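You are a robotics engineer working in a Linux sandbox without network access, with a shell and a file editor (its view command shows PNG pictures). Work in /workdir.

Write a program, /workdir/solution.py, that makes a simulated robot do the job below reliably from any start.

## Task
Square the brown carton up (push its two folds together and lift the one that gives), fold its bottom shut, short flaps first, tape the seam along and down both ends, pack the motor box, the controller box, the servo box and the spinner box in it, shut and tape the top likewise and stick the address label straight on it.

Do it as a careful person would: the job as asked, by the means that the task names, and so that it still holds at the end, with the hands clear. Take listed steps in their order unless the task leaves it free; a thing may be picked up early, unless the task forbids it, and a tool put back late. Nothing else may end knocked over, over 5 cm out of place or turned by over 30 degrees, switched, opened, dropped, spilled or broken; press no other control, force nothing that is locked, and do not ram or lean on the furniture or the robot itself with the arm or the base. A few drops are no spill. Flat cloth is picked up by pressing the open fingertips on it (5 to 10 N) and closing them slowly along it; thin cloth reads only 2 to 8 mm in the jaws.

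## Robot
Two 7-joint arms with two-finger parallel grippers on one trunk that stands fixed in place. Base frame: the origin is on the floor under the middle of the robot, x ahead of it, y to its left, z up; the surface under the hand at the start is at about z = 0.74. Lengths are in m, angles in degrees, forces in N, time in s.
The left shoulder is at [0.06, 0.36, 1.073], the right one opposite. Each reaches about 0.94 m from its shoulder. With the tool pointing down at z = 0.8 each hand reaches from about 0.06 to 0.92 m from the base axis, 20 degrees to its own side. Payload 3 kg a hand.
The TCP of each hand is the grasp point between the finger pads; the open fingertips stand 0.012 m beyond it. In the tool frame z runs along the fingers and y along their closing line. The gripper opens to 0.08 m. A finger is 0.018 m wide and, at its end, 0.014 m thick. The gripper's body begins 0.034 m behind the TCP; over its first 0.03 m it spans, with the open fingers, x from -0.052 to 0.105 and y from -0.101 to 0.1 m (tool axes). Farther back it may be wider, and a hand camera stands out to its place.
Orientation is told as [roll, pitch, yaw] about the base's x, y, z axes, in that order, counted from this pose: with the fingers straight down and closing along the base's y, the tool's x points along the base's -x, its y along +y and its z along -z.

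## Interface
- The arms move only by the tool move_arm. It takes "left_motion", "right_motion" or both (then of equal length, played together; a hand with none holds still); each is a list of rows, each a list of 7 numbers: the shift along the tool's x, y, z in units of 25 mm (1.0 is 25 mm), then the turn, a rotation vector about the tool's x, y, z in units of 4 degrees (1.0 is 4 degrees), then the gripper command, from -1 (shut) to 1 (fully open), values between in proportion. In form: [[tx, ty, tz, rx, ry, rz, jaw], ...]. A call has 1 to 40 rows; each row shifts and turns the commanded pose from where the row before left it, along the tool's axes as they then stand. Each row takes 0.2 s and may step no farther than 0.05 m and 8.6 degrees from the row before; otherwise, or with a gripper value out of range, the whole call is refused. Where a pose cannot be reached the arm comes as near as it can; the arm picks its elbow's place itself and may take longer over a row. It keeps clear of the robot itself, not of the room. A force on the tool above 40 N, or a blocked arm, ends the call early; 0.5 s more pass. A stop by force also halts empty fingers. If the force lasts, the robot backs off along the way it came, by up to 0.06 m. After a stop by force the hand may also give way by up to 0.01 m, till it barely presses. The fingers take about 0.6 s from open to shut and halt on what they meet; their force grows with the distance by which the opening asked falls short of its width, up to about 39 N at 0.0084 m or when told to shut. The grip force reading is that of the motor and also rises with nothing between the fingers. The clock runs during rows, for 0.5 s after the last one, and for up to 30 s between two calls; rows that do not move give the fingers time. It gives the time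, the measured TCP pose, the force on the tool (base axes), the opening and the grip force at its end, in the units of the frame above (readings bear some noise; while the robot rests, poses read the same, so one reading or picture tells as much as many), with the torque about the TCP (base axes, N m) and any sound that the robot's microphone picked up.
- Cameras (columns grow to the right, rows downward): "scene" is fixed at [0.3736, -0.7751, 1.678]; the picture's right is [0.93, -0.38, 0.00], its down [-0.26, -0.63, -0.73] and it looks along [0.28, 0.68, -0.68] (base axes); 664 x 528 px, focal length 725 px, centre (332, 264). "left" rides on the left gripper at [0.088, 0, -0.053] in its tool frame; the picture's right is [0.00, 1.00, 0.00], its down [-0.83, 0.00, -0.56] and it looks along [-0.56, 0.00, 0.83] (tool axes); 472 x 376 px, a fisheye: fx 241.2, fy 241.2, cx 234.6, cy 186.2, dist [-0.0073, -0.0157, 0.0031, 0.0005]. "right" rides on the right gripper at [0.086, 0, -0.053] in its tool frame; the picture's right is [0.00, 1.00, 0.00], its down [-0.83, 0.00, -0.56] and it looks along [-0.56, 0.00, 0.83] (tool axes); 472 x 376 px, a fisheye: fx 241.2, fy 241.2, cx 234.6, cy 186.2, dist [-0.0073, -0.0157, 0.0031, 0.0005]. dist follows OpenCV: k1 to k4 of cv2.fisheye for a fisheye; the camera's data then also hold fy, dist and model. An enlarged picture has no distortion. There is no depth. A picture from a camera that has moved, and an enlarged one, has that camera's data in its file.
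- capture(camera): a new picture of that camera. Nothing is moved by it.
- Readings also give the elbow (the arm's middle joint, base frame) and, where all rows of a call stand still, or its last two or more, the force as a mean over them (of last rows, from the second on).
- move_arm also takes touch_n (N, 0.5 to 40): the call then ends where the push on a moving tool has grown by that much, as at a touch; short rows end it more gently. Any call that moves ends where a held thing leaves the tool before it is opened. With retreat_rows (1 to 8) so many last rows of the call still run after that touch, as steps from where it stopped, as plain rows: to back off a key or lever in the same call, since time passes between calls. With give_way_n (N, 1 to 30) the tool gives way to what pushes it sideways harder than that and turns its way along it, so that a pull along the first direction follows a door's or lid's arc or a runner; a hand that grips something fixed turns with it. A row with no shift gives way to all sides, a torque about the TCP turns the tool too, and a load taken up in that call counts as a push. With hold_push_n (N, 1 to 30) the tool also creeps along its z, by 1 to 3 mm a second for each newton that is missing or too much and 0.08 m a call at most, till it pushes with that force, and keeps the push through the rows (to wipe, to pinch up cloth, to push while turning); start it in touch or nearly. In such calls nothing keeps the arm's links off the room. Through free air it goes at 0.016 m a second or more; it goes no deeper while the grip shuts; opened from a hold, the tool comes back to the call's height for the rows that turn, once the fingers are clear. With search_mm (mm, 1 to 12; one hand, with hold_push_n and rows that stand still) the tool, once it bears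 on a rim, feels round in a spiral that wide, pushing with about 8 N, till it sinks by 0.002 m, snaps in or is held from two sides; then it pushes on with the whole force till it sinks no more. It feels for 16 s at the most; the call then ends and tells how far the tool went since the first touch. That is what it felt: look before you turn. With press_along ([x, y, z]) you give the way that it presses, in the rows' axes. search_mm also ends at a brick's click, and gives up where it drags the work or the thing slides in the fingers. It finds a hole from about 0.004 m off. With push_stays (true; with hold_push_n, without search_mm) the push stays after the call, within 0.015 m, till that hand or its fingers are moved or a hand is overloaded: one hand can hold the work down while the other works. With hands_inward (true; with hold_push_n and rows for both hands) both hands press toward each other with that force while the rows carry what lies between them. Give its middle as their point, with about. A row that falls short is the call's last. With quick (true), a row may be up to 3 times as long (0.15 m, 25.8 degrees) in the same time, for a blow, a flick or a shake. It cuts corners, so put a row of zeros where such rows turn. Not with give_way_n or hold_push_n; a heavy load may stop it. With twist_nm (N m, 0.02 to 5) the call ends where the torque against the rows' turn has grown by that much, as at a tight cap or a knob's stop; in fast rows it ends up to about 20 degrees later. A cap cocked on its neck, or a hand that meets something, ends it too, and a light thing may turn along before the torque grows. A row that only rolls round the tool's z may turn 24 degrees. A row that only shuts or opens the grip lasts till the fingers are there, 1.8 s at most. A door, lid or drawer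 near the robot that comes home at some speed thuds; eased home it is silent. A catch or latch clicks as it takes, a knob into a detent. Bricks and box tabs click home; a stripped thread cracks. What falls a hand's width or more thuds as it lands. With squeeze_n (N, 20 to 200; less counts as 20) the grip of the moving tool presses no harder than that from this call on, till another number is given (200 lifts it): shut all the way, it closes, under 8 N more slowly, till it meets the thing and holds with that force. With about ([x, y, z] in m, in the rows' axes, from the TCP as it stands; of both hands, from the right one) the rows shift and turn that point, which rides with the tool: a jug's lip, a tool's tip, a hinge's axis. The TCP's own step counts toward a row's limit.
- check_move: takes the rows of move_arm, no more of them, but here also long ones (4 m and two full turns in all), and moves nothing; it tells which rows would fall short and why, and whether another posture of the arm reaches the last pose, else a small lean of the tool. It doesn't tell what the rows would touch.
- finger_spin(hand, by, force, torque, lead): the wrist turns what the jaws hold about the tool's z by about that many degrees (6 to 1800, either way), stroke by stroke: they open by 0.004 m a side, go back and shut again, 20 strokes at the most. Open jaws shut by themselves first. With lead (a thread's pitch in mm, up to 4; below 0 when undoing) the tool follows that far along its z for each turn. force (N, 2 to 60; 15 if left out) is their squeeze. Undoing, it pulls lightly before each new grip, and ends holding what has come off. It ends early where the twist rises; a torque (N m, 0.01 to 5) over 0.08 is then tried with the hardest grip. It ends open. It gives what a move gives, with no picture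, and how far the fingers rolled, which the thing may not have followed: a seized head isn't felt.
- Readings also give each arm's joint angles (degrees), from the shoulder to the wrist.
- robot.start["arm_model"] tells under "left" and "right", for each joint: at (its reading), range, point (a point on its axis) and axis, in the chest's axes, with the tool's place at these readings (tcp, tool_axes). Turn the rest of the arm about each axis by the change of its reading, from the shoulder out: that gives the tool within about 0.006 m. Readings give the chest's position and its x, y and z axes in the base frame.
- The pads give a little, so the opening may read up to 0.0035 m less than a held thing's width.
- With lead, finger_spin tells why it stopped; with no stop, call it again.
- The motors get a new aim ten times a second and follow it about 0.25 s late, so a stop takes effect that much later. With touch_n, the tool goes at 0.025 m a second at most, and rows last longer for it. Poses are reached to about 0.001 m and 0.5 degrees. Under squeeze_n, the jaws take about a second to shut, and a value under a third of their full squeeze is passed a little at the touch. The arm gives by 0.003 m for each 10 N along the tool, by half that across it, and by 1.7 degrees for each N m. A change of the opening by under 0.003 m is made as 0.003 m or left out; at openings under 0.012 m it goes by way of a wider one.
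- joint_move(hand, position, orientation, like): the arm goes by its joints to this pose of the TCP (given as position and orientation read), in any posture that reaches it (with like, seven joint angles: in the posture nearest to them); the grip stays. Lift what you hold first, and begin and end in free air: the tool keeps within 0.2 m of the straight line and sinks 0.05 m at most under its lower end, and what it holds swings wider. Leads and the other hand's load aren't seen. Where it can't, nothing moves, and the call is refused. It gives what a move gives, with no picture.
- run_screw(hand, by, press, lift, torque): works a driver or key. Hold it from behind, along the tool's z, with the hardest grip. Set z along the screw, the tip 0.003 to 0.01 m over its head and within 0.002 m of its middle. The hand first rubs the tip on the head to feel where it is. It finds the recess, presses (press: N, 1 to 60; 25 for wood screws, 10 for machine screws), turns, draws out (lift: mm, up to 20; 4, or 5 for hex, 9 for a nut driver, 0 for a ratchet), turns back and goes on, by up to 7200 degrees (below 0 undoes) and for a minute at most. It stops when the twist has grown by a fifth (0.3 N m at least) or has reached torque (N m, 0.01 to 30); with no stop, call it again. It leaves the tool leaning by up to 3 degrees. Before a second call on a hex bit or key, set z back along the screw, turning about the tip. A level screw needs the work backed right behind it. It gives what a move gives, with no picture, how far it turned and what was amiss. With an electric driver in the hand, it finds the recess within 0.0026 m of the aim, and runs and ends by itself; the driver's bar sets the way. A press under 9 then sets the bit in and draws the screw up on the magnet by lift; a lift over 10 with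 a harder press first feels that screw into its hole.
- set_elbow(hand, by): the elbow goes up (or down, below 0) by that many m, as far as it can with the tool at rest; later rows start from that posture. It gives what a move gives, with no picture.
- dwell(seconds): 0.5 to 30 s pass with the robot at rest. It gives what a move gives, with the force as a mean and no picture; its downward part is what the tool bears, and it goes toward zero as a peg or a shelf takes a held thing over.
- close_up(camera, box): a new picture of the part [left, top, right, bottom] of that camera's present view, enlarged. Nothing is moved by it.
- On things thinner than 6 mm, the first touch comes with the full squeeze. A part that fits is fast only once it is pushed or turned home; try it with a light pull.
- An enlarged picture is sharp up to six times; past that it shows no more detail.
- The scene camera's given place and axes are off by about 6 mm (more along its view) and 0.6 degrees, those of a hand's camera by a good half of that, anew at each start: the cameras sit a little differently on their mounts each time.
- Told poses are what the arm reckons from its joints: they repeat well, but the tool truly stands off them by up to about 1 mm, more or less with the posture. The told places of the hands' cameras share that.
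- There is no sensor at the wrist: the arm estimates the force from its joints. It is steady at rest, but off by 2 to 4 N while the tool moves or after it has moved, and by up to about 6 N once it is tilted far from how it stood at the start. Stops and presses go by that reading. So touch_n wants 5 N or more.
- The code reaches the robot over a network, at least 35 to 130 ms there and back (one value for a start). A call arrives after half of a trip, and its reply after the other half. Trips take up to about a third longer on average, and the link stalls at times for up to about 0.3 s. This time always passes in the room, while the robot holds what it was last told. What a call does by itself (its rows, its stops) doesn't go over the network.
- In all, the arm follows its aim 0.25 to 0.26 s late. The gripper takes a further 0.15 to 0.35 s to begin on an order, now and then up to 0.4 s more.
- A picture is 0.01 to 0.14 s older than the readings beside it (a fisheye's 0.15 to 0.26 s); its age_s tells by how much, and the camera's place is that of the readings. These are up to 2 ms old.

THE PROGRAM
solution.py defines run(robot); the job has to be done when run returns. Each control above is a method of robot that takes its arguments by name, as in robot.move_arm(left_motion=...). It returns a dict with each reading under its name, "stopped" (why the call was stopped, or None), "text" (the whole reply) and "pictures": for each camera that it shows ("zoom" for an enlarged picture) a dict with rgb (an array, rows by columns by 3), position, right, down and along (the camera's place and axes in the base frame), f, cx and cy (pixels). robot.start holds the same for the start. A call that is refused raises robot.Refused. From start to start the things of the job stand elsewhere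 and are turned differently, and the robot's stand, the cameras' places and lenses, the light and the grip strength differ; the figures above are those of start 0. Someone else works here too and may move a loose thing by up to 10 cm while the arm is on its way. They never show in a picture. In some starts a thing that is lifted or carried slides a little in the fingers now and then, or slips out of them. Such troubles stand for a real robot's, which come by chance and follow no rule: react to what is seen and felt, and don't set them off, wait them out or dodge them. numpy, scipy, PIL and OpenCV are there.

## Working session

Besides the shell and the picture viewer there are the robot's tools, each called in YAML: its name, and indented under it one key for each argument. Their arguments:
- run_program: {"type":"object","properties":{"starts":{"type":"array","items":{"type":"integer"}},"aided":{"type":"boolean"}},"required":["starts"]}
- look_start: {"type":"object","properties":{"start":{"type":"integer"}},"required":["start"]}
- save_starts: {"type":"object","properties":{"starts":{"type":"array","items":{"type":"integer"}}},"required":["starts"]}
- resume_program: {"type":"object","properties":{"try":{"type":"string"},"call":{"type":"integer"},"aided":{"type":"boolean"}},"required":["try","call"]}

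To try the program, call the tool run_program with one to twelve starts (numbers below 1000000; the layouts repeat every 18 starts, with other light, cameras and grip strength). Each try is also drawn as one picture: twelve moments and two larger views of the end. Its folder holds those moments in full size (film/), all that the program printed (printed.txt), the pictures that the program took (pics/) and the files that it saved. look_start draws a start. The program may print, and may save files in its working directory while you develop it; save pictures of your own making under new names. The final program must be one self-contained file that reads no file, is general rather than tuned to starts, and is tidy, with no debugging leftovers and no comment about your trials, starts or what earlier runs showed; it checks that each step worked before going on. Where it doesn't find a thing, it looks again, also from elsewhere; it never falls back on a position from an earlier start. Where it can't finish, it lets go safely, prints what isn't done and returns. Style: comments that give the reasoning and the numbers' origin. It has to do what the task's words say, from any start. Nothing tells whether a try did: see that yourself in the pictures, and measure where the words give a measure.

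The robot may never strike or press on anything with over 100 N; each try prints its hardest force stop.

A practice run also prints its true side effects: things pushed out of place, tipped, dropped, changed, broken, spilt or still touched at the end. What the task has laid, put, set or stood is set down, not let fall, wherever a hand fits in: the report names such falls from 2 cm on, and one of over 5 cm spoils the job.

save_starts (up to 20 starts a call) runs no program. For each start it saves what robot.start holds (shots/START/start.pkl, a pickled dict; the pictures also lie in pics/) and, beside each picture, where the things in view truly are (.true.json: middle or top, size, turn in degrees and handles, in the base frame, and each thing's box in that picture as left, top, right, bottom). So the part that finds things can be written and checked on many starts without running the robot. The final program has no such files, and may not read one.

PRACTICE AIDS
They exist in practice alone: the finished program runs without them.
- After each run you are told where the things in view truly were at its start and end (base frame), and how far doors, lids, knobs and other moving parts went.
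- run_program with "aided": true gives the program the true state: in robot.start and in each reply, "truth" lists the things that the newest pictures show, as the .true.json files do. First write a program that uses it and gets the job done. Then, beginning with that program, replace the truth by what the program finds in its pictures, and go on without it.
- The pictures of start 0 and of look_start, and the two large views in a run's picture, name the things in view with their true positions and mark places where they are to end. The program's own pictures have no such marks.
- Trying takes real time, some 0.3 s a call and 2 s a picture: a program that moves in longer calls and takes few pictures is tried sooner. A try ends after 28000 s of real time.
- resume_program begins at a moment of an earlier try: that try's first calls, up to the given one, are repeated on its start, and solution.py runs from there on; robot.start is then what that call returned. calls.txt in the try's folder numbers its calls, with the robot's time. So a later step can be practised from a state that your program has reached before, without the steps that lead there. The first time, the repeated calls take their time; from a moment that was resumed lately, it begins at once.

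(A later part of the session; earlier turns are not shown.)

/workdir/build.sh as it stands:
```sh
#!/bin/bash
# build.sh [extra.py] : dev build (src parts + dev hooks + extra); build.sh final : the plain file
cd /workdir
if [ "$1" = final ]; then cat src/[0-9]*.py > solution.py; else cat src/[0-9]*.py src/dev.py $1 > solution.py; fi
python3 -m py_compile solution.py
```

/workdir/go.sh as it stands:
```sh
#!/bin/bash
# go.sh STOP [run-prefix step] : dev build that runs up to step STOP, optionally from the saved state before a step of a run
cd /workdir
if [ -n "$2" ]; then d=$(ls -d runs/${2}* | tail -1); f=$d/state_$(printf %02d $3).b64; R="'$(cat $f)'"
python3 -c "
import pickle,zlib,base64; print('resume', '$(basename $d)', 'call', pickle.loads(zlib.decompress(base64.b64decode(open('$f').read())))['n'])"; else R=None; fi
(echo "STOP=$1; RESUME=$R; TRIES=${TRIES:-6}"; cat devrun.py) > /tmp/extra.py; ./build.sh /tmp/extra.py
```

```bash
cd /workdir; cat src/6_job.py
```

```text
# ======================================================================================
# The job
# ======================================================================================

# Where the flat carton can be squared and stood up, and where it can then be taped: there the
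# right arm reaches past the far end, and still has room at the near end. The first is the best.
SQUARING_SITES = [vec(*site) for site in product(
    (0.44, 0.42, 0.46, 0.48, 0.5), (-0.15, -0.13, -0.17, -0.11, -0.19, -0.09, -0.21, -0.07, -0.05, -0.03),
    (-90, -84, -96))]
TAPING_SITES = [vec(x, y, yaw) for x in (0.61, 0.6, 0.62, 0.59) for y, yaw in (
    (0.0, -2), (-0.01, -3), (0.01, -1), (-0.02, -5), (0.02, 0), (-0.03, -6), (0.03, 1), (-0.04, -8))]
ATTEMPTS = 6
ROOM = 0.012   # kept between a working hand and other things
# Nothing is slid over the table's near edge toward the robot's base.
NEAR_EDGE = upright_block(-0.33, 0, 0, (1, 2, 0.2))


# A thing in a hand: its name, its width between the jaws, and where it is to be put back: its
# place there and the hand's pose.
Held = namedtuple('Held', 'name width place grip')


def footprint(half_x, half_y, heights):
    """Points (as spheres of radius 0) that fill a rectangle, at each of the heights."""
    xs, ys = (np.linspace(-half, half, int(2 * half / 0.03) + 2) for half in (half_x, half_y))
    return vec(*product(xs, ys, heights, [0]))


STANDING_OUTLINE = footprint(OUTER_LONG, OUTER_WIDE, [TABLE + 0.01, TABLE + 0.07])


def spheres_at(place, spheres):
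    return carried(spheres, Pose(vec(*place[:2], 0), turn(Z, place[2])))


def circling(way):
    """The poses after the first of a way over the table, with small circles added where it turns.

    Two fingertips can turn a thing only while it slides, by about 25 degrees per circle of 8 mm."""
    poses = [pose for a, b in zip(way, way[1:]) for pose in between(a, b, steps_between(a, b, 0.04, 2.5))]
    turned = np.cumsum([np.linalg.norm(turn_between(a.R, b.R)) for a, b in zip(way[:1] + poses, poses)])
    if turned[-1] < 2:
        return poses
    # One circle per 18 degrees leaves a margin; the first and last half circles are spirals.
    phases = turned / turned[-1] * 360 * np.ceil(turned[-1] / 18)
    circled = []
    for a, b, first, last in zip(way[:1] + poses, poses, [0, *phases], phases):
        count = int((last - first) / 60) + 1
        for pose, phase in zip(between(a, b, count), np.linspace(first, last, count + 1)[1:]):
            radius = 0.008 * min(1, phase / 180, (phases[-1] - phase) / 180)
            circled.append(shifted(pose, radius * vec(cos(phase), sin(phase), 0)))
    return circled


def both(stroke, *arguments):
    return {hand: stroke(hand, *arguments) for hand in SIDE}


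def opened_on(site):
    """The carton as it lies after being squared at a site: it springs back by a few degrees."""
    return Carton(vec(*placed(middle_of_opened(5), site)[:2], site[2]), None, 5, (0, 0), (0, 0))


def middle_of_opened(shear):
    """Where the lying carton's middle is, about the middle that it had when flat."""
    return (HINGE - OUTER_LONG + OUTER_WIDE * sin(shear) - 0.002) * X


def roll_strokes(roll, carton):
    """Both hands' strokes for a roll, part by part. A lying carton is held by its short walls."""
    place = carton.place + vec(0, 0, 90 if carton.rim is None else 0)
    parts = zip(*[roll_stroke(hand, roll) for hand in SIDE])
    return [{hand: at(place, poses) for hand, poses in zip(SIDE, part)} for part in parts]


def joined(parts):
    return {hand: [pose for part in parts for pose in part[hand]] for hand in SIDE}


class Job:
    """The steps of the job. Each begins by looking, so that it can be tried again."""

    def __init__(self, robot):
        self.arms = Arms(robot)
        self.eyes = Eyes(self.arms)
        self.carton = None                 # the opened carton as last measured
        self.meant = None                  # and as the present step is to leave it
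        self.reserved = np.empty((0, 4))   # spheres that the work at the chosen sites sweeps
        self.site = None                   # where the carton is taped and packed,
        self.planned = []                  # and its blocks there
        self.held = {}                     # hand -> what it holds
        self.gun_home = None               # where the gun belongs, as long as it is not there
        self.label_side = None             # which way round the hand holds the label, if it does
        self.label = None                  # the label's place on the carton, once it is there
        self.tried = 0                     # how often the present step has failed

    # ---- looking round ----

    def survey(self):
        arms, eyes = self.arms, self.eyes
        pictures = eyes.sweep()
        eyes.find_wall(pictures[2])
        eyes.find_leaflet(pictures[1:])
        for name in ('flat', 'gun', 'label', *BOXES):
            match, place = eyes.spot(name, pictures)
            if match > 0.5:
                eyes.enter(name, place)
        eyes.forget('unseen high')
        for hand, names in (('right', ['gun']), ('left', ['label', *BOXES])):
            arms.park(OTHER[hand])
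            eyes.calibrate(hand, eyes.locate('flat', hand))
            for name in names:
                eyes.locate(name, hand)
        eyes.forget('unseen')

    # ---- making room ----

    def boxes_in_way(self, spheres):
        return [name for name in BOXES
                if clearance([self.arms.room[name]], spheres[:, :3], spheres[:, 3]) < ROOM]

    def choose_site(self, sites, needs, workable):
        """Reserve the roomiest of the sites that the arms can work at.

        needs holds the spheres that the work sweeps, about the origin. Only boxes may lie there."""
        def gap(site):
            return self.arms.gap(spheres_at(site, needs), ('table', 'carton', *BOXES))

        def worth(site):
            return (min(gap(site), 2 * ROOM) - ROOM / 2 * len(self.boxes_in_way(spheres_at(site, needs)))
                    - 0.03 * np.linalg.norm((site - sites[0]) * vec(2, 1, 0.004)))
        for site in sorted(sites, key=worth, reverse=True)[:20]:
            if gap(site) > 0 and workable(site) > 0.25:
                self.reserved = spheres_at(site, needs)
                return site
        raise Trouble('there is no room to work on the carton')

    def plan_slide(self, spheres, start, goals, name):
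        """The shortest of some random ways over the table to any goal: a list of places, or None."""
        blocks = self.arms.blocks(('table', name)) + [NEAR_EDGE]
        random, ways = self.arms.random, []
        for attempt in range(600):
            goal = goals[random.integers(len(goals))].copy()
            goal[2] = start[2] + wrap(goal[2] - start[2])
            stops = start + (goal - start) * np.sort(random.uniform(0, 1, (2, 3)), 0)
            stops[:, :2] += random.normal(0, min(attempt * 0.002, 0.07), (2, 2))
            corners = [start, *(stops if attempt else []), goal]
            way = np.vstack([np.linspace(a, b, int(np.abs((b - a) / (0.015, 0.015, 4)).max()) + 2)[1:]
                             for a, b in zip(corners, corners[1:])])
            centres = np.array([placed(spheres[:, :3], place) for place in [start, *way]])
            gaps = clearance(blocks, centres, spheres[:, 3])
            travel = np.r_[0, np.linalg.norm(np.diff(centres, axis=0), axis=-1).mean(1).cumsum()]
            # Near a tight start or goal it is enough to draw away steadily.
            needed = np.minimum(gaps[0] + 0.1 * travel, max(gaps[-1], 0) + 0.1 * (travel[-1] - travel))
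            if (gaps > needed.clip(max=ROOM) - 0.002).all():
                ways.append((travel[-1], way))
            if len(ways) == 12 or (ways and len(goals) == 1 and attempt == 0):
                break
        return min(ways, key=lambda found: found[0])[1] if ways else None

    def reach_for_slide(self, name, outline, start, goals, grips):
        """Bring the handiest of the grips (hand, pose on the thing) over it, ready to slide it."""
        arms, options = self.arms, []
        for hand, grip in grips:
            stroke = at(start, [backed(grip, 0.09), grip])
            if arms.gap(arms.swept(hand, between(*stroke, 4)), ('table', name)) < ROOM / 2:
                continue
            way = self.plan_slide(np.vstack([outline, arms.swept(hand, [grip])]), start, goals, name)
            if way is not None:
                stroke += [at(place, [grip])[0] for place in way]
                options.append((arms.choose(hand, stroke, [name], alone=True)[0], hand, stroke, way[-1]))
                if options[-1][0] > 0.6 - 0.04 * len(options):
                    break
        if not options:
            raise Trouble(f'there is no free way to slide the {name}')
        _, hand, stroke, goal = max(options, key=lambda option: option[0])
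        if arms.choose(hand, stroke, [name])[0] < 0.5:
            arms.park(OTHER[hand])
        arms.begin(hand, stroke, [name])
        return hand, stroke, goal

    def drag(self, hand, stroke, force, step):
        """Press the fingertips on a thing and take it along."""
        arms = self.arms
        arms.go(hand, backed(stroke[1], 0.02))
        arms.go(hand, raised(stroke[1], 0.003), step=0.006)
        arms.press(hand, -Z, force, 0.02)
        depth = arms.aim[hand].p[2] - stroke[1].p[2]
        arms.go(hand, *[raised(pose, depth) for pose in circling(stroke[1:])], step=step)
        arms.go(hand, backed(stroke[-1], 0.09))

    def picks(self, name, place, ignore=()):
        """The ways to pick a box up as its slot requires: (gap to other things, stroke) for each."""
        slot, (width, length, height) = SLOTS[name], self.eyes.sizes[name]
        grip = box_pose(slot, TABLE, height, min((length if slot.lengthwise else width) + 0.02, OPEN))
        others = self.arms.blocks(('table', name, *ignore)) + self.planned
        picks = []
        for quarter in range(4):
            if width == length or quarter % 2 == slot.lengthwise:
                stroke = at(place + vec(0, 0, 90 * quarter), [raised(grip, 0.08), grip, raised(grip, 0.15)])
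                spheres = self.arms.swept('left', between(*stroke[1:], 5) + stroke[1:2])
                picks.append((clearance(others, spheres[:, :3], spheres[:, 3]), stroke))
        return picks

    def best_pick(self, name, place, ignore=()):
        """The handiest of those strokes, or None if the arm can make none of them."""
        merit, stroke = max(((min(self.arms.choose('left', stroke, [name], alone=True)[0], gap / ROOM), stroke)
                             for gap, stroke in self.picks(name, place, ignore)), key=lambda option: option[0])
        return stroke if merit > 0.2 else None

    def move_aside(self, name):
        """Slide a box to a spot on the left hand's side that is free and where it can be picked up."""
        arms, eyes = self.arms, self.eyes
        start = eyes.locate(name, 'left')
        width, length, height = eyes.sizes[name]
        outline = footprint(width / 2, length / 2, [TABLE + height / 2])

        def worth(spot):
            spheres = spheres_at(spot, outline)
            to_work = sphere_gap(spheres[:, :3], spheres[:, 3], self.reserved[:, :3], self.reserved[:, 3])
            room = min(arms.gap(spheres, ('table', name)) - 0.015, to_work,
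                       max(gap for gap, _ in self.picks(name, spot)) + 0.02)
            return min(room, 0.035) - 0.05 * np.linalg.norm(spot - start)
        spots = [vec(x, y, start[2]) for x, y in product(np.arange(0.37, 0.78, 0.025),
                                                         np.arange(0.12, 0.46, 0.025))]
        spots = sorted(spots, key=worth, reverse=True)[:6]
        # Pressed in the middle of its top, a box would tip rather than slide.
        behind = 0.012 * turn(Z, -start[2]) @ unit((start - spots[0]) * vec(1, 1, 0))
        top = (TABLE + height) * Z
        # Spread along the box the fingers also keep it from turning; shut, they fit in any way round.
        grips = [fingertips(top + behind * X, turn(Z, yaw) @ DOWN, length - 0.028) for yaw in (0, 180)]
        grips += [fingertips(top + behind + HALF_FINGER * sin(lean) * Z,
                             turn(Z, yaw - start[2]) @ turn(Y, -lean) @ DOWN, 0.014)
                  for lean in (0, 20, 35) for yaw in (-90, 90, 0, -45, 45, -135, 135)]
        hand, stroke, goal = self.reach_for_slide(name, outline, start, spots,
                                                  [('left', grip) for grip in grips])
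        if not eyes.unmoved(hand, cuboid(arms.room[name]), BOXES[name].colour, 0.005):
            raise Trouble(f'the {name} has been moved')
        self.drag(hand, stroke, 6, 0.005)
        eyes.enter(name, goal)
        eyes.locate(name, hand)

    # ---- squaring the carton up ----

    def bring_flat(self):
        """Slide the flat carton to where both hands can work on it. Returns its place there."""
        arms, eyes = self.arms, self.eyes
        place = eyes.locate('flat', 'right')
        outline = footprint(*FLAT_HALF, [TABLE + 0.006])
        rolling = joined(roll_strokes(STAND_UP, opened_on(vec(0, 0, 0))))
        needs = np.vstack([outline, arms.swept('left', [stop_pose(STOP_LEAN, -0.01), stop_pose(32, -0.01)]),
                           arms.swept('right', [fold_pose(2, -0.015), fold_pose(20, 0)]),
                           *[arms.swept(hand, rolling[hand][::3]) for hand in SIDE]])
        site = self.choose_site(SQUARING_SITES, needs, lambda site: arms.choose_both(
            joined(roll_strokes(STAND_UP, opened_on(site))), ('carton', *BOXES))[0])
        for name in self.boxes_in_way(self.reserved):
            self.move_aside(name)
        grips = [(hand, fingertips((TABLE + 0.0115) * Z, turn(Z, yaw) @ DOWN, OPEN))
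                 for hand in ('right', 'left') for yaw in (90, -90)]
        for _ in range(6):
            if np.linalg.norm(place[:2] - site[:2]) < 0.01 and abs(wrap(place[2] - site[2])) < 3:
                return place
            hand, stroke, goal = self.reach_for_slide('carton', outline, place, [site], grips)
            if eyes.unmoved(hand, placed(FLAT, place), 'card', 0.008):
                self.drag(hand, stroke, 9, 0.02)
                eyes.enter('flat', goal)
            place = eyes.locate('flat', hand)
        raise Trouble('the flat carton does not follow the hand')

    def square_up(self):
        # An attempt that was cut short may have opened it after all.
        if not (self.meant and self.lies_open()):
            self.raise_fold(self.bring_flat(), FLAT_ANGLE)
            if not self.lies_open():
                raise Trouble('the carton has not stayed open')

    def lies_open(self):
        with suppress(Trouble):
            if self.look_at_carton().shear < 65:
                return True
        self.carton = self.meant = None
        return False

    def raise_fold(self, place, start):
        """Push the two folds together and lift the one that gives, from the angle start on."""
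< truncated lines 286-510 >
...ms, held = self.arms, self.held[hand]
        over, near = (raised(held.grip, height)._replace(jaw=0) for height in (0.15, 0.025))
        arms.begin(hand, [over, near, held.grip])
        arms.go(hand, near, step=0.025)
        self.lower(hand, held.grip)
        arms.jaws(hand, held.grip.jaw)
        self.released(hand)
        self.eyes.enter(held.name, held.place)
        if held.name == 'gun':
            self.gun_home = None
        arms.nudge(hand, 0.12 * Z)

    # ---- tape ----

    def lay_gun_down(self, place):
        arms = self.arms
        tipping = at(place, lay_down_stroke())
        arms.begin('right', [raised(tipping[0], 0.08), *tipping, backed(tipping[-1], 0.08)], ['gun'])
        arms.go('right', tipping[0], step=0.015)
        arms.jaws('right', 0, squeeze_n=20)
        arms.go('right', *[pose._replace(jaw=0) for pose in tipping[1:]], swing=5)
        arms.jaws('right', OPEN)
        arms.go('right', backed(tipping[-1], 0.08), step=0.01)
        self.eyes.gun_stands = False
        self.eyes.enter('gun', vec(*placed(vec(0.121, 0.085, 0), place)[:2], place[2]))

    def take_gun(self):
        arms, eyes = self.arms, self.eyes
        place = eyes.locate('gun', 'right')
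        if eyes.gun_stands:
            self.lay_gun_down(place)
            place = eyes.locate('gun', 'right')
            if eyes.gun_stands:
                raise Trouble('the gun does not lie on its side')
        stroke = at(place, [raised(GUN_GRIP, 0.1), GUN_GRIP, raised(GUN_GRIP, 0.22)])
        # The glance sees the handle end on, which tells its place along itself to 5 mm only.
        self.grip('right', 'gun', stroke, placed(GUN_RED[:6], place), 'red',
                  width=2 * GUN_PARTS['handle'].half[1], squeeze=200, tolerance=0.009)
        if self.gun_home is None:
            self.gun_home = place
        self.held['right'] = self.held['right']._replace(place=self.gun_home,
                                                         grip=at(self.gun_home, [GUN_GRIP])[0])
        arms.load['right'] = GUN_SPHERES
        self.lift('right', stroke[2])

    def tape(self):
        if not self.tried or min(self.carton.long) < 80 or self.eyes.untaped(self.carton):
            self.lay_strip()
            if bare := self.eyes.untaped(self.look_at_carton()):
                raise Trouble('there is no tape on ' + ' and '.join(bare))
        self.carton = self.carton._replace(long=(90, 90))

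    def tidy_gun(self):
        """If the gun slipped on its way back and lies well off its place, put it there."""
        if self.gun_home is not None:
            off = self.eyes.locate('gun', 'right') - self.gun_home
            if self.eyes.gun_stands or np.linalg.norm(off[:2]) > 0.03 or abs(wrap(off[2])) > 15:
                self.take_gun()
                self.put_back('right')

    def lay_strip(self):
        """One strip: up the far wall, along the seam toward the robot, down the near wall."""
        arms, eyes = self.arms, self.eyes
        self.take_gun()
        carton = self.carton
        ahead = turn(Z, carton.place[2]) @ X
        first = gun_stroke(carton, GUN_READY + GUN_FAR_END + GUN_FAR_EDGE + GUN_TOP[:2])
        second = gun_stroke(carton, GUN_TOP[1:] + GUN_NEAR_EDGE + GUN_CUT + GUN_AWAY)
        holding = ([hold_both_flaps(carton, 0.12)] + [hold_both_flaps(carton, 0)] * (len(first) - 1)
                   + [hold_left_flap(carton, 0)] * len(second))
        arms.begin_both({'left': holding, 'right': first + second}, ['carton'])
        arms.go('left', hold_both_flaps(carton, 0.06))
        arms.go('left', hold_both_flaps(carton, 0.021), hold_both_flaps(carton, 0.01), step=0.006)
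        arms.wait(0.5)
        arms.go('left', hold_both_flaps(carton, -0.005), step=0.005)
        self.meant = carton._replace(long=(90, 90))
        eyes.enter_carton(self.meant)

        def lead(way, slid=0.0, **options):
            arms.go('right', *gun_stroke(carton, way, slid), **options)

        def beyond(way, slid=0.0):
            """How far the hand stands from where the end of a way would put it."""
            return arms.aim['right'].p - gun_stroke(carton, way, slid)[-1].p
        lead(GUN_READY, step=0.02)
        lead(GUN_FAR_END, step=0.006)
        lead(GUN_FAR_EDGE, step=0.005)
        # The readings drift by a few N on the way, so the top gets three times the push needed.
        free = arms.force('right')
        arms.press('right', -Z, 12, 0.03)
        slid = beyond(GUN_TOP[:1])[2]
        print('slid', slid, free)
        lead(GUN_TOP[1:2], slid, step=0.008)
        # The tape now holds the flaps, and the left hand gets out of the gun's way.
        arms.go('left', hold_both_flaps(carton, 0.04), hold_left_flap(carton, 0.05), hold_left_flap(carton, 0.015))
        arms.go('left', hold_left_flap(carton, 0), step=0.005)
        arms.press('left', -Z, 22, 0.02)
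        arms.rub('right', (GUN_TOP[2][0] - GUN_TOP[1][0]) * ahead, 0.012, -Z, 12, free)
        lead(GUN_NEAR_EDGE, slid, step=0.02)
        # Much over 6 N would shove the carton, or turn the level gun in a weak grip.
        free = arms.force('right')
        with suppress(Trouble):
            arms.press('right', ahead, 5, 0.016)
        arms.rub('right', -0.03 * Z, 0.004, ahead, 7, free)
        # The cut is made from where the roller has found the wall; 1 mm of that is the gun's give.
        wall = beyond([(NEAR_WALL, -0.043, 12)], slid) @ ahead - 0.001
        print('wall', wall, free)
        arms.nudge('right', -0.008 * ahead)
        arms.settle('right')
        for x, up, angle in GUN_CUT:
            lead([(x + wall, up, angle)], slid, step=0.01, swing=3)
            # Should the gun meet the carton before its blade meets the tape, that tears as it leaves.
            if 'snap' in arms.reading['text'] or (free - arms.force('right')) @ ahead > 5:
                break
        lead([(x + wall - 0.015, up, angle)], slid, step=0.005)
        lead(GUN_AWAY, slid, step=0.012)
        arms.go('left', hold_left_flap(carton, 0.1), step=0.02)
        arms.park('left')
        self.put_back('right')

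    # ---- packing ----

    def take_box(self, name):
        arms, eyes = self.arms, self.eyes
        for _ in range(3):
            place = eyes.locate(name, 'left')
            if stroke := self.best_pick(name, place):
                break
            self.move_aside(name)
        else:
            raise Trouble(f'the fingers have no room round the {name}')
        body = cuboid(arms.room[name])
        self.grip('left', name, stroke, body, BOXES[name].colour,
                  width=eyes.sizes[name][SLOTS[name].lengthwise], squeeze=25, tolerance=0.004)
        points = (body[:, ::6].reshape(-1, 3) - stroke[1].p) @ stroke[1].R
        arms.load['left'] = np.column_stack([points, np.full(len(points), 0.005)])
        self.lift('left', stroke[2])

    def pack(self, name):
        arms, eyes, carton, slot = self.arms, self.eyes, self.carton, SLOTS[name]
        arms.park('right')
        self.take_box(name)
        foot = CARTON_FLOOR + (eyes.sizes[slot.below][2] if slot.below else 0)
        final = shifted(box_pose(slot, foot, eyes.sizes[name][2], 0), slot.y * Y)
        # It passes the rim 15 mm nearer the middle, where nothing is in its way yet.
        outward = np.sign(slot.y) * Y
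        stroke = at(carton.place, [shifted(final, (carton.rim + FLAP + 0.03 - foot) * Z - 0.015 * outward),
                                   shifted(final, (carton.rim - 0.01 - foot) * Z - 0.015 * outward),
                                   raised(final, carton.rim - 0.013 - foot), final])
        arms.begin('left', stroke, ['carton'])
        self.check_hold('left')
        eyes.glance('left')
        arms.go('left', stroke[1], step=0.015)
        arms.go('left', stroke[2], step=0.005)
        # If it catches on the other stack, it has to keep closer to its wall.
        for closer in (0, 0.003, 0.006, 0.009):
            if closer:
                arms.nudge('left', 0.004 * Z)
                arms.nudge('left', 0.003 * turn(Z, carton.place[2]) @ outward)
            if self.lower('left', at(carton.place, [shifted(final, closer * outward)])[0]) < 0.012:
                break
        else:
            raise Trouble(f'the {name} does not go down to its place')
        arms.jaws('left', min(self.held['left'].width + 0.016, OPEN))
        self.released('left')
        arms.go('left', stroke[0]._replace(jaw=None), step=0.02)
        eyes.glance('left')

    # ---- the label ----

    def peel_label(self):
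        arms, eyes = self.arms, self.eyes
        arms.park('right')
        place = eyes.locate('label', 'left')
        options = []
        for side in (1, -1):
            approach, peel = (at(place, part) for part in peel_stroke(side))
            gap = arms.gap(arms.swept('left', approach), ('label', 'feeder'))
            merit = min(arms.choose('left', approach + peel, ['label'])[0], gap / ROOM,
                        arms.choose('left', sum(stick_stroke(self.carton, side), []), ['carton'])[0])
            options.append((merit, side, approach, peel))
        _, side, approach, peel = max(options, key=lambda option: option[0])
        arms.begin('left', approach + peel, ['label'])
        eyes.glance('left')
        arms.go('left', *approach[1:3], step=0.02)
        eyes.glance('left')
        arms.go('left', approach[3], step=0.005)
        # From here on the label counts as in the hand: its glue keeps it there whatever happens.
        self.label_side = side
        arms.go('left', peel[0]._replace(jaw=0.012), step=0.003)
        arms.jaws('left', 0, squeeze_n=20)
        arms.go('left', peel[1], step=0.003)
        arms.go('left', *peel[2:], step=0.006)
        eyes.glance('left')

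    def stick_label(self):
        arms, eyes = self.arms, self.eyes
        if not self.label_side:
            if self.tried and self.label_is_on():
                return
            self.peel_label()
        down, free = stick_stroke(self.carton, self.label_side)
        hanging = vec([0, 0, -0.02], [0, 0, -0.05]) + TIP * down[0].R[:, 2]
        arms.load['left'] = np.column_stack([hanging @ down[0].R, [0.035, 0.035]])
        eyes.forget('label')
        arms.begin('left', down + free, ['carton'])
        arms.go('left', down[1], step=0.02)
        eyes.glance('left')
        arms.go('left', *down[2:], step=0.005)
        arms.load['left'] = np.empty((0, 4))
        self.label_side = None
        arms.go('left', free[0])
        arms.wait(1)
        arms.go('left', free[1], step=0.004)
        arms.go('left', free[2], step=0.01)
        if not self.label_is_on():
            raise Trouble('the label is not on the carton')

    def label_is_on(self):
        self.label = self.eyes.label_on(self.carton, vec(0, LABEL_ASIDE, 0))
        return self.label is not None

    def press_label(self):
        """Press each third of the label home, and see that it lies straight."""
        arms, carton = self.arms, self.carton
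        if self.tried and not self.label_is_on():
            raise Trouble('the label is not on the carton')
        spots = at(carton.place, at(self.label, [fingertips(vec(x, 0, top_of(carton)), DOWN, 0.02)
                                                 for x in (0.03, 0, -0.03)]))
        arms.begin('left', [raised(spots[0], 0.06)] + spots, ['carton'])
        for spot in spots:
            arms.go('left', raised(spot, 0.015))
            arms.go('left', raised(spot, 0.003), step=0.006)
            arms.press('left', -Z, 9, 0.015)
            arms.nudge('left', 0.02 * Z, step=0.01)
        arms.nudge('left', 0.06 * Z)
        if not self.label_is_on():
            raise Trouble('the label has come off')
        if abs(self.label[2]) > 5:
            print(f'The label lies askew by {abs(self.label[2]):.0f} degrees.')

    def hands_clear(self):
        for hand in SIDE:
            self.arms.park(hand)

    def steps(self):
        """The job in its order, as (what it is called, how it is done)."""
        return [('look round', self.survey),
                ('square the carton up', self.square_up),
                ('stand it up', self.stand_up),
                ("fold the bottom's short flaps", self.fold_short_flaps),
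                ('turn it to the gun', self.bring_to_taping_site),
                ("fold the bottom's long flaps", self.fold_long_flaps),
                ('tape the bottom', self.tape),
                ('turn it over', self.turn_over),
                ('spread the top flaps', self.spread_long_flaps),
                *[(f'pack the {name}', lambda name=name: self.pack(name)) for name in SLOTS],
                ('look at the packed carton', self.look_at_carton),
                ("fold the top's short flaps", self.fold_short_flaps),
                ("fold the top's long flaps", self.fold_long_flaps),
                ('tape the top', self.tape),
                ('put the gun in its place', self.tidy_gun),
                ('stick the label on', self.stick_label),
                ('press the label down', self.press_label),
                ('take the hands clear', self.hands_clear)]

    # ---- when a step goes wrong ----

    def back_off(self):
        """Lift both hands out of whatever they were at, and put back a box or the gun."""
        arms = self.arms
        # The right hand first: tape may have to tear, while the left still holds the carton.
        for hand in ('right', 'left'):
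            with suppress(Trouble):
                if hand in self.held:
                    self.check_hold(hand)
            # 0.98 m is a hand's length above the carton's open flaps; 0.1 m of free tape tears.
            rise = max(0.98 - arms.aim[hand].p[2], 0.13 if hand == 'right' and hand in self.held else 0)
            if rise > 0:
                with suppress(Trouble):
                    arms.nudge(hand, rise * Z, step=0.012)
        for hand in list(self.held):
            self.put_back(hand)

    def attempt(self, step):
        """Do a step. After any trouble, back off, see how the carton stands and begin it anew."""
        for self.tried in range(ATTEMPTS):
            try:
                if self.tried:
                    self.back_off()
                    if self.carton:
                        self.look_at_carton()
                return step()
            except Trouble as trouble:
                print(f'Trouble: {trouble}.')
        raise Trouble(f'{ATTEMPTS} attempts have failed')

    def let_go(self):
        for action in (self.back_off, self.hands_clear):
            with suppress(Trouble):
                action()


def run(robot):
    job = Job(robot)
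    steps = job.steps()
    for index, (what, step) in enumerate(steps):
        try:
            job.attempt(step)
        except Trouble as trouble:
            print(f'Cannot {what}: {trouble}. Not done:', '; '.join(name for name, _ in steps[index:]))
            job.let_go()
            return
    print('The carton is packed, taped and labelled.')
```

```bash
cd /workdir; sed -n 284,512p src/6_job.py
```

```text
    def raise_fold(self, place, start):
        """Push the two folds together and lift the one that gives, from the angle start on."""
        arms = self.arms

        def hands(angle, push):
            # As the wall rises, the stop has to lean out of its way.
            return {'left': at(place, [stop_pose(np.clip(angle - 40, STOP_LEAN, 32), push)]),
                    'right': at(place, [fold_pose(angle, push, HOOKS[self.tried % len(HOOKS)])])}

        def squeeze():
            return (arms.force('right') - arms.force('left')) @ turn(Z, place[2]) @ X / 2
        near = hands(start, -0.012)
        over, close = ({hand: [raised(near[hand][0], height)] for hand in SIDE} for height in (0.11, 0.012))
        angles = [start] + [angle for angle in (30, 45, 60, 70, 83) if angle > start]
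        arms.begin_both(joined([over, near, *[hands(angle, 0) for angle in angles]]), ['carton'])
        if start == FLAT_ANGLE and not self.eyes.unmoved('right', placed(FLAT, place), 'card', 0.004):
            raise Trouble('the flat carton has been moved')
        self.meant = opened_on(place)
        arms.move(close)
        arms.move(near, step=0.004)
        if start == FLAT_ANGLE:
            # The folds give at 12 to 25 N; the robot stops at 40 N. Each mm of push adds some 2.5 N.
            push = 0.01
            arms.move(hands(start, push), step=0.003)
            while squeeze() < 27 and push < 0.025:
                push += min((30 - squeeze()) / 2500, 0.005)
                arms.move(hands(start, push), step=0.003)
            # Once the walls part, little push is needed. If the squeeze stays, they have not parted.
            rising = [hands(angle, np.interp(angle, (6, 24), (push, 0.007))) for angle in (5, 8, 15, 20, 26)]
            arms.move(joined(rising), step=0.01, swing=3)
            print('squeeze', squeeze(), push)
            if squeeze() > 19:
                arms.move(joined([*rising[::-1], hands(start, push), near]), step=0.006)
                self.meant = None
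                raise Trouble('the folds do not give')
            angles = angles[1:]
        arms.move(joined([hands(angle, 0.007) for angle in angles]), step=0.01, swing=3)
        # The right hand now bears on the fold and holds the carton down while the stop leaves.
        stop = arms.aim['left']
        away = turn(Z, place[2]) @ -X
        arms.go('left', shifted(stop, 0.01 * away + 0.01 * Z), step=0.005)
        arms.go('left', *at(place, [raised(stop_pose(0, -0.07), 0.09), raised(stop_pose(0, -0.13), 0.2)]))
        # The creases spring back by some 50 degrees, so they are bent that far past square.
        ready = arms.aim['right']

        def swung(angle):
            return shifted(ready, SHORT_WALL * ((cos(83) - cos(angle)) * away + (sin(angle) - sin(83)) * Z))
        arms.go('right', *map(swung, (90, 100, 110, 120, 131)), step=0.01)
        # They go no farther than 135 degrees, so the last few are taken by feel.
        with suppress(Trouble):
            arms.press('right', unit(swung(138).p - swung(131).p), 12, 0.018)
        arms.wait(1)
        arms.go('right', *[raised(swung(angle), 0.004) for angle in (130, 120, 110, 100, 90)],
                shifted(swung(90), -0.03 * away + 0.07 * Z), step=0.012)

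    def look_at_carton(self):
        """Measure the carton, be it as the present step means to leave it or as it was before."""
        self.carton = self.eyes.locate_carton(*filter(None, (self.meant, self.carton)))
        self.meant = None
        return self.carton

    def roll_over(self, roll, result):
        """Take the carton between both hands, roll it in the air and set it down again."""
        arms = self.arms
        parts = come, grip, swing, *rest = roll_strokes(roll, self.carton)
        arms.begin_both(joined(parts), ['carton'])
        self.meant = result
        arms.move(come, step=0.025)
        free = arms.force('left') - arms.force('right')
        try:
            arms.move(grip, step=0.003)
            outward = unit(arms.aim['left'].p - arms.aim['right'].p)
            if (arms.force('left') - arms.force('right') - free) @ outward / 2 < 3.5:
                raise Trouble('the carton is not firm between the hands')
            arms.move(swing, step=0.02, swing=6)
        except Trouble:
            # Stopped halfway, the carton is taken back the way it came rather than let fall.
            done = np.argmin([np.linalg.norm(turn_between(arms.aim['left'].R, pose.R))
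                              for pose in swing['left']])
            arms.move({hand: swing[hand][:done][::-1] + grip[hand] + come[hand][::-1] for hand in SIDE},
                      step=0.01, swing=6)
            raise
        for part, step in zip(rest, (0.01, 0.003, 0.02)):
            arms.move(part, step=step)
        self.look_at_carton()

    def stand_up(self):
        # Walls that lean much slip off the fingertips, so the carton is squared once more.
        if self.carton.rim is None and self.carton.shear > 12:
            place, shear = self.carton.place, self.carton.shear
            self.raise_fold(vec(*placed(-middle_of_opened(shear), place)[:2], place[2]), 90 - shear)
            self.look_at_carton()
        if self.carton.rim is None:
            self.roll_over(STAND_UP, self.carton._replace(rim=RIM_ON_FLAPS))
        if self.carton.rim is None:
            raise Trouble('the carton still lies on its side')

    def turn_over(self):
        # Either way up it has the same outline; the tape tells them apart.
        def tape_is_up():
            return self.eyes.seam_shows(self.carton._replace(rim=RIM_ON_FLAPS))
        upright = {'rim': RIM_ON_BOTTOM, 'short': (0, 0), 'long': (0, 0)}
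        if not self.tried or tape_is_up():
            self.roll_over(TURN_OVER, self.carton._replace(shear=-self.carton.shear, **upright))
            if tape_is_up():
                raise Trouble('the carton has not turned over')
        self.carton = self.carton._replace(**upright)
        self.eyes.enter_carton(self.carton)
        self.lead_to_site(0.015, 3)   # taping and turning may have shifted it

    def bring_to_taping_site(self):
        arms = self.arms
        upright = Carton(vec(0, 0, 0), RIM_ON_BOTTOM, 0, (0, 0), (SPREAD, SPREAD))
        rolling = joined(roll_strokes(TURN_OVER, upright))
        taping = gun_stroke(upright, GUN_READY + GUN_FAR_END + GUN_FAR_EDGE + GUN_NEAR_EDGE + GUN_CUT)
        needs = np.vstack([STANDING_OUTLINE, arms.swept('right', taping[::3]),
                           *[carried(GUN_SPHERES, pose) for pose in taping[:4]],
                           footprint(OUTER_LONG, OUTER_WIDE + FLAP, [TABLE + 0.01]),
                           *[arms.swept(hand, rolling[hand][::3] + rolling[hand][-3:]
                                        + short_flap_stroke(hand, upright, SHORT_FLAP_IN)
                                        + spread_stroke(hand, upright, SPREAD_IN[-4:])
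                                        + long_flap_stroke(hand, upright, FROM_BENEATH)) for hand in SIDE]])
        self.site = self.choose_site(TAPING_SITES, needs, lambda site: arms.choose(
            'right', at(site, taping), ('carton', *BOXES), alone=True)[0])
        # A box that the hand could not get at beside the carton is moved while there is still room.
        self.planned = carton_blocks(upright._replace(place=self.site))
        for name in BOXES:
            if (name in self.boxes_in_way(self.reserved)
                    or not self.best_pick(name, self.eyes.places[name], ('carton', *BOXES))):
                self.move_aside(name)
        self.lead_to_site(0.008, 2)

    def lead_to_site(self, distance, angle):
        """Pinch an upright long flap and lead the empty carton till it is this near to its site."""
        arms = self.arms
        for _ in range(4):
            carton = self.carton
            off = carton.place - self.site
            if np.linalg.norm(off[:2]) < distance and abs(wrap(off[2])) < angle:
                return
            reach = FLAP - 0.015
            grip = Pose(vec(0, OUTER_WIDE - reach * sin(carton.long[0]), carton.rim + reach), DOWN, 0.05)
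            hand, stroke, goal = self.reach_for_slide('carton', STANDING_OUTLINE, carton.place,
                                                      [self.site], [('left', grip)])
            arms.go(hand, stroke[1], step=0.02)
            arms.jaws(hand, 0)
            arms.go(hand, *[pose._replace(jaw=0) for pose in stroke[2:]])
            arms.jaws(hand, 0.05)
            arms.nudge(hand, 0.07 * Z)
            self.carton = carton._replace(place=goal)
            self.look_at_carton()
        raise Trouble('the carton does not follow the hand')

    # ---- flaps ----

    def work_flaps(self, stroke, way_in, way_out, hold, **result):
        """Both hands at once, so that their pushes cancel and the light carton stays put."""
        arms = self.arms
        arms.begin_both(both(stroke, self.carton, way_in + way_out), ['carton'])
        self.meant = self.carton._replace(**result)
        arms.move(both(stroke, self.carton, way_in[1:2]), step=0.025)
        arms.move(both(stroke, self.carton, way_in[2:]), step=0.008)
        arms.wait(hold)
        arms.move(both(stroke, self.carton, way_out), step=0.015)
        return self.look_at_carton()

    def fold_short_flaps(self):
        carton = self.work_flaps(short_flap_stroke, SHORT_FLAP_IN, SHORT_FLAP_OUT, 3, shear=0, short=(98, 98))
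        if min(carton.short) < 80:
            raise Trouble('the short flaps do not stay down')

    def fold_long_flaps(self):
        approach = FROM_BENEATH if min(self.carton.long) < -15 else FROM_BESIDE
        carton = self.work_flaps(long_flap_stroke, approach + LONG_FLAP_IN, LONG_FLAP_OUT, 15, long=(38, 38))
        if min(carton.long) < 28:
            raise Trouble('the long flaps do not stay leaning in')

    def spread_long_flaps(self):
        carton = self.work_flaps(spread_stroke, SPREAD_IN, SPREAD_OUT, 1, long=(SPREAD, SPREAD))
        if max(carton.long) > -55:
            raise Trouble('the long flaps do not stay spread')

    # ---- taking and putting back ----

    def grip(self, hand, name, stroke, faces, colour, width, squeeze, tolerance):
        """Grip a thing by a stroke (over it, on it, lifted), after a last glance at it."""
        arms = self.arms
        arms.begin(hand, stroke, [name])
        arms.go(hand, raised(stroke[1], 0.04))
        if not self.eyes.unmoved(hand, faces, colour, tolerance):
            raise Trouble(f'the {name} has been moved')
        arms.go(hand, stroke[1], step=0.008)
        arms.jaws(hand, 0, squeeze_n=squeeze)
        if abs(arms.width(hand) - width) > 0.005:
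            arms.jaws(hand, stroke[1].jaw)
            raise Trouble(f'the {name} is not between the fingers')
        self.held[hand] = Held(name, width, self.eyes.places[name], stroke[1])
        self.eyes.forget(name)
        self.eyes.glance(hand)

    def lift(self, hand, pose):
        self.arms.go(hand, pose._replace(jaw=0), step=0.02)
        self.check_hold(hand)

    def check_hold(self, hand):
        held = self.held[hand]
        if self.arms.width(hand) < held.width / 2:
            self.released(hand)
            # Till it is found again, it is taken to lie under the hand.
            pose = self.arms.aim[hand]
            below = held.place + vec(*(pose.p - held.grip.p)[:2], 0)
            self.eyes.enter(held.name, below)
            raise Trouble(f'the {held.name} has slipped out of the fingers')

    def released(self, hand):
        del self.held[hand]
        self.arms.load[hand] = np.empty((0, 4))

    def lower(self, hand, pose):
        """Lower what a hand holds to a pose or till it bears on something. Returns the height left."""
        # At 10 mm a second, the 0.25 s that a stop takes add no more than about 10 N.
        self.arms.go(hand, raised(pose, -0.002)._replace(jaw=0), step=0.002, touch_n=6)
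        self.check_hold(hand)
        return self.arms.aim[hand].p[2] - pose.p[2]

    def put_back(self, hand):
        arms, held = self.arms, self.held[hand]
        over, near = (raised(held.grip, height)._replace(jaw=0) for height in (0.15, 0.025))
        arms.begin(hand, [over, near, held.grip])
```

```bash
cd /workdir; ./go.sh 20; cat devrun.py src/dev.py | head -150
```

```text
# dev driver: STOP = index of the last step to run; RESUME = pickled state (base64) or None
DEFAULTS={'job.site':vec(0.59,-0.01,-3),'job.planned':[],'job.tried':0,'job.gun_home':None,'eyes.gun_stands':False,'eyes.doubted':np.zeros(3),'job.label':None,'job.meant':None,'job.held':{},'job.label_side':None,'eyes.views':[]}
def _state(job,i):
    a,e=job.arms,job.eyes
    d=dict(i=i,n=DEV.n,known=DEV.known,job={k:v for k,v in job.__dict__.items() if k not in('arms','eyes')},
           arms={k:v for k,v in a.__dict__.items() if k not in('robot','reading')},
           eyes={k:v for k,v in e.__dict__.items() if k not in('arms','first','views')},
           first={h:({k:v for k,v in p.data.items() if k!='rgb'},p.tool) for h,p in e.first.items()})
    def plain(o):
        if isinstance(o,tuple) and hasattr(o,'_fields'): return ('__nt__',type(o).__name__,[plain(x) for x in o])
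        if isinstance(o,dict): return {k:plain(v) for k,v in o.items()}
        if isinstance(o,(list,tuple)): return type(o)(plain(x) for x in o)
        return o
    import zlib
    open(f'state_{i:02d}.b64','w').write(base64.b64encode(zlib.compress(pickle.dumps(plain(d)))).decode())
def _restore(robot,text):
    import zlib
    def rich(o):
        if isinstance(o,tuple) and len(o)==3 and isinstance(o[0],str) and o[0]=='__nt__': return globals()[o[1]](*[rich(x) for x in o[2]])
        if isinstance(o,dict): return {k:rich(v) for k,v in o.items()}
        if isinstance(o,(list,tuple)): return type(o)(rich(x) for x in o)
        return o
    d=rich(pickle.loads(zlib.decompress(base64.b64decode(text))))
    job=Job.__new__(Job); a=job.arms=Arms.__new__(Arms); e=job.eyes=Eyes.__new__(Eyes)
    for k,v in globals().get('DEFAULTS',{}).items(): setattr({'job':job,'arms':a,'eyes':e}[k.split('.')[0]],k.split('.')[1],v)
    job.__dict__.update(d['job']); a.__dict__.update(d['arms']); e.__dict__.update(d['eyes'])
    a.robot=robot; a.reading=robot.start; e.arms=a
    e.first={h:Picture({**data,'rgb':np.zeros((376,472,3))},tool,np.zeros(6),np.ones(3)) for h,(data,tool) in d['first'].items()}
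    DEV.n=d['n']; DEV.known=d['known']
    if job.carton: e.enter_carton(job.carton)
    return job,d['i']
def run(robot):
    global ATTEMPTS; ATTEMPTS=TRIES
    job,first=_restore(robot,RESUME) if RESUME else (Job(robot),0)
    dev_start(robot); t0=_time.time()
    for i,(what,step) in enumerate(job.steps()):
        if i<first: continue
        _state(job,i)
        if i>STOP: break
        DEV.tag=what; print(f'== {i} {what} (after call {DEV.n}, t={job.arms.reading["time_s"]}, real {_time.time()-t0:.0f})')
        try: job.attempt(step) if hasattr(job,'attempt') else step()
        except Exception as t:
            print('FAILED',repr(t),'' if isinstance(t,Trouble) else traceback.format_exc()[-900:])
            if hasattr(job,'let_go'): job.let_go()
            break
        if i==0:
            pickle.dump(DEV.known,open('known0.pkl','wb')); print('wall',round(job.arms.room['left wall'].centre[1]-0.1,3))
            for h in SIDE: print('mount',h,job.eyes.mount[h]*[1e3,1e3,1e3,1,1,1])
    pickle.dump(DEV.known,open('known.pkl','wb'))
    print('END',DEV.n,job.arms.reading['time_s'],f'real {_time.time()-t0:.0f}')

# ---------------- development hooks (not part of the final file) ----------------
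import pickle, base64, time as _time, traceback
np.set_printoptions(precision=4,suppress=True,linewidth=200)
_log=open('log.txt','w')
def print(*a): _log.write(' '.join(str(x) for x in a)+'\n'); _log.flush()
class DEV: n=0; truth={}; known={}; verbose=False; old={}; shots=[]; tag=''; base=0
def _angtxt():
    d={''.join(w[0] for w in n[13:].replace('back','kack').split()[:2]):round(t['now']) for n,t in sorted(DEV.truth.items()) if 'now' in t}
    d.update({'C':f"{','.join(str(round(x*1000)) for x in t['centre'])},y{t['yaw']:.0f},t{t['tilt']}" for n,t in DEV.truth.items() if n=='brown carton'})
    old=DEV.old; DEV.old={**old,**d}
    return ' '.join(f'{k}={v}' for k,v in d.items() if old.get(k,0)!=v and k not in('kw','rw'))
DEV.was={}; DEV.inhand={}
def _moves(s):
    out=''
    for n,t in DEV.truth.items():
        if not('box' in n or n in('red tape gun','address label','label feeder')) or 'centre' not in t: continue
        c=vec(*t['centre']); k=n.split()[-1 if 'box' not in n else 0]
        h=next((h for h in SIDE if s.aim[h].jaw==0 and s.width(h)>0.01 and np.linalg.norm(s.pose(h).p-c)<(0.09 if k=='gun' else 0.05)),None)
        if h:
            P=s.pose(h); r=(c-P.p)@P.R*1000
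            if k not in DEV.inhand or np.linalg.norm(r-DEV.inhand[k])>1.8: out+=f" {k}@{h[0]}({r[0]:.0f},{r[1]:.0f},{r[2]:.0f})"; DEV.inhand[k]=r
            DEV.was[k]=None; continue
        DEV.inhand.pop(k,None); w=DEV.was.get(k,(c,t.get('yaw',0)))
        if w is None or np.linalg.norm(w[0]-c)>0.0025 or abs(wrap(w[1]-t.get('yaw',0)))>3:
            near=min(np.linalg.norm(s.pose(h).p-c) for h in SIDE)
            out+=f" {'JUMP ' if w is not None and near>0.09 and np.linalg.norm(w[0]-c)>0.012 else ''}{k}({c[0]*1000:.0f},{c[1]*1000:.0f},{c[2]*1000:.0f},y{t.get('yaw',0):.0f},t{t.get('tilt')})"; DEV.was[k]=(c,t.get('yaw',0))
        else: DEV.was[k]=w
    return out
_call=Arms.call
def _logged(s,control,**a):
    DEV.n+=1
    try: r=_call(s,control,**a)
    except Exception as e:
        print(f'[{DEV.n}] {control} REFUSED',str(e)[:300]); raise
    if 'truth' in r: DEV.truth={t['name']:t for t in r['truth']}; DEV.known.update(DEV.truth)
    if control in('capture','close_up'):
        for d in r['pictures'].values():
            h=a['camera']; d=dict(d); d['rgb']=cv2.imencode('.png',d['rgb'])[1]
            with open('shots.pkl','ab') as f: pickle.dump(dict(n=DEV.n,tag=DEV.tag,hand=h,data=d,pose=tuple(s.pose(h)) if h in SIDE else None,truth=dict(DEV.truth)),f)
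        return r
    f=lambda v,d=0:','.join(f'{x:.{d}f}' for x in v)
    hs=[h for h in SIDE if h+'_motion' in a or a.get('hand')==h]
    extra=[l[:200] for l in r['text'].split('\n') if not l.startswith(('time_s','left_','right_','chest','left joints allow','right joints allow','hardest press','stops so far','stopped in'))]
    t=f"[{DEV.n}]{control[0]}"+''.join(f" {h[0].upper()} {f(s.pose(h).p*1000)} F{f(s.force(h))} w{s.width(h)*1000:.0f}"+(f" q{f(s.joints(h))}" if control=='joint_move' or r['stopped'] else '') for h in hs)
    mv=_moves(s)
    print(('' if extra or r['stopped'] or 'JUMP' in mv else '  ')+t,('STOP '+r['stopped'][:200]) if r['stopped'] else '',*extra,'|',_angtxt()+mv)
    return r
Arms.call=_logged
def dev_start(robot):
    DEV.truth={t['name']:t for t in robot.start.get('truth',[])}; DEV.known.update(DEV.truth)
TRUE={'flat':'brown carton','gun':'red tape gun','label':'address label'}
def true_place(n):
    t=DEV.known.get(TRUE.get(n,n))
    if not t: return None
    y=t['yaw']+(90 if n=='label' else 0); c=vec(*t['centre'])+turn(Z,y)@{'flat':vec(0.075,0,0),'gun':vec(0.035,0.007,0)}.get(n,vec(0,0,0))
    return vec(c[0],c[1],y)
_spot=Eyes.spot
def _spot2(s,n,pics,*a):
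    m,x=_spot(s,n,pics,*a); t=true_place(n)
    print(f'spot {n} {m:.2f}','' if x is None else x.round(3),'' if x is None or t is None else f"err {(x[0]-t[0])*1000:.1f},{(x[1]-t[1])*1000:.1f},{wrap(x[2]-t[2],90 if 'box' in n else 360):.1f}")
    return m,x
Eyes.spot=_spot2

def _true_carton():
    k=DEV.known; g=lambda n:k.get('brown carton '+n,{}).get('now',np.nan)
    f,b=k.get('brown carton'),k.get('brown carton back wall')
    if not f or not b: return None
    return (vec(*f['centre'])+vec(*b['centre']))/2,f['yaw'],g('left wall'),[round(g(f'{w} {e} flap')) for e in('bottom','top') for w in('right','left','back','front') if not np.isnan(g(f'{w} {e} flap'))]
_measure=Eyes.measure
def _measure2(s,*a,**k):
    m,c=_measure(s,*a,**k); t=_true_carton()
    print(f'carton {m:.2f}',c.place.round(3),f'sh{c.shear:.0f}',np.round(c.short),np.round(c.long),'' if t is None else f"err {(c.place[0]-t[0][0])*1000:.1f},{(c.place[1]-t[0][1])*1000:.1f},{wrap(c.place[2]-t[1],180):.1f} true lw{t[2]:.0f} {t[3]}")
    return m,c
Eyes.measure=_measure2
_unm=Eyes.unmoved
def _unm2(s,*a):
    r=_unm(s,*a)
    if not r: print('MOVED?',a[0],a[2])
    return r
Eyes.unmoved=_unm2
_lab=Eyes.label_on
def _lab2(s,c,e):
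    r=_lab(s,c,e); t=DEV.known.get('address label'); print('label_on',r,t and (t['centre'],t['yaw'],t.get('tilt')))
    return r
Eyes.label_on=_lab2
_unt=Eyes.untaped
def _unt2(s,c):
    r=_unt(s,c); print('untaped',r); return r
Eyes.untaped=_unt2
```

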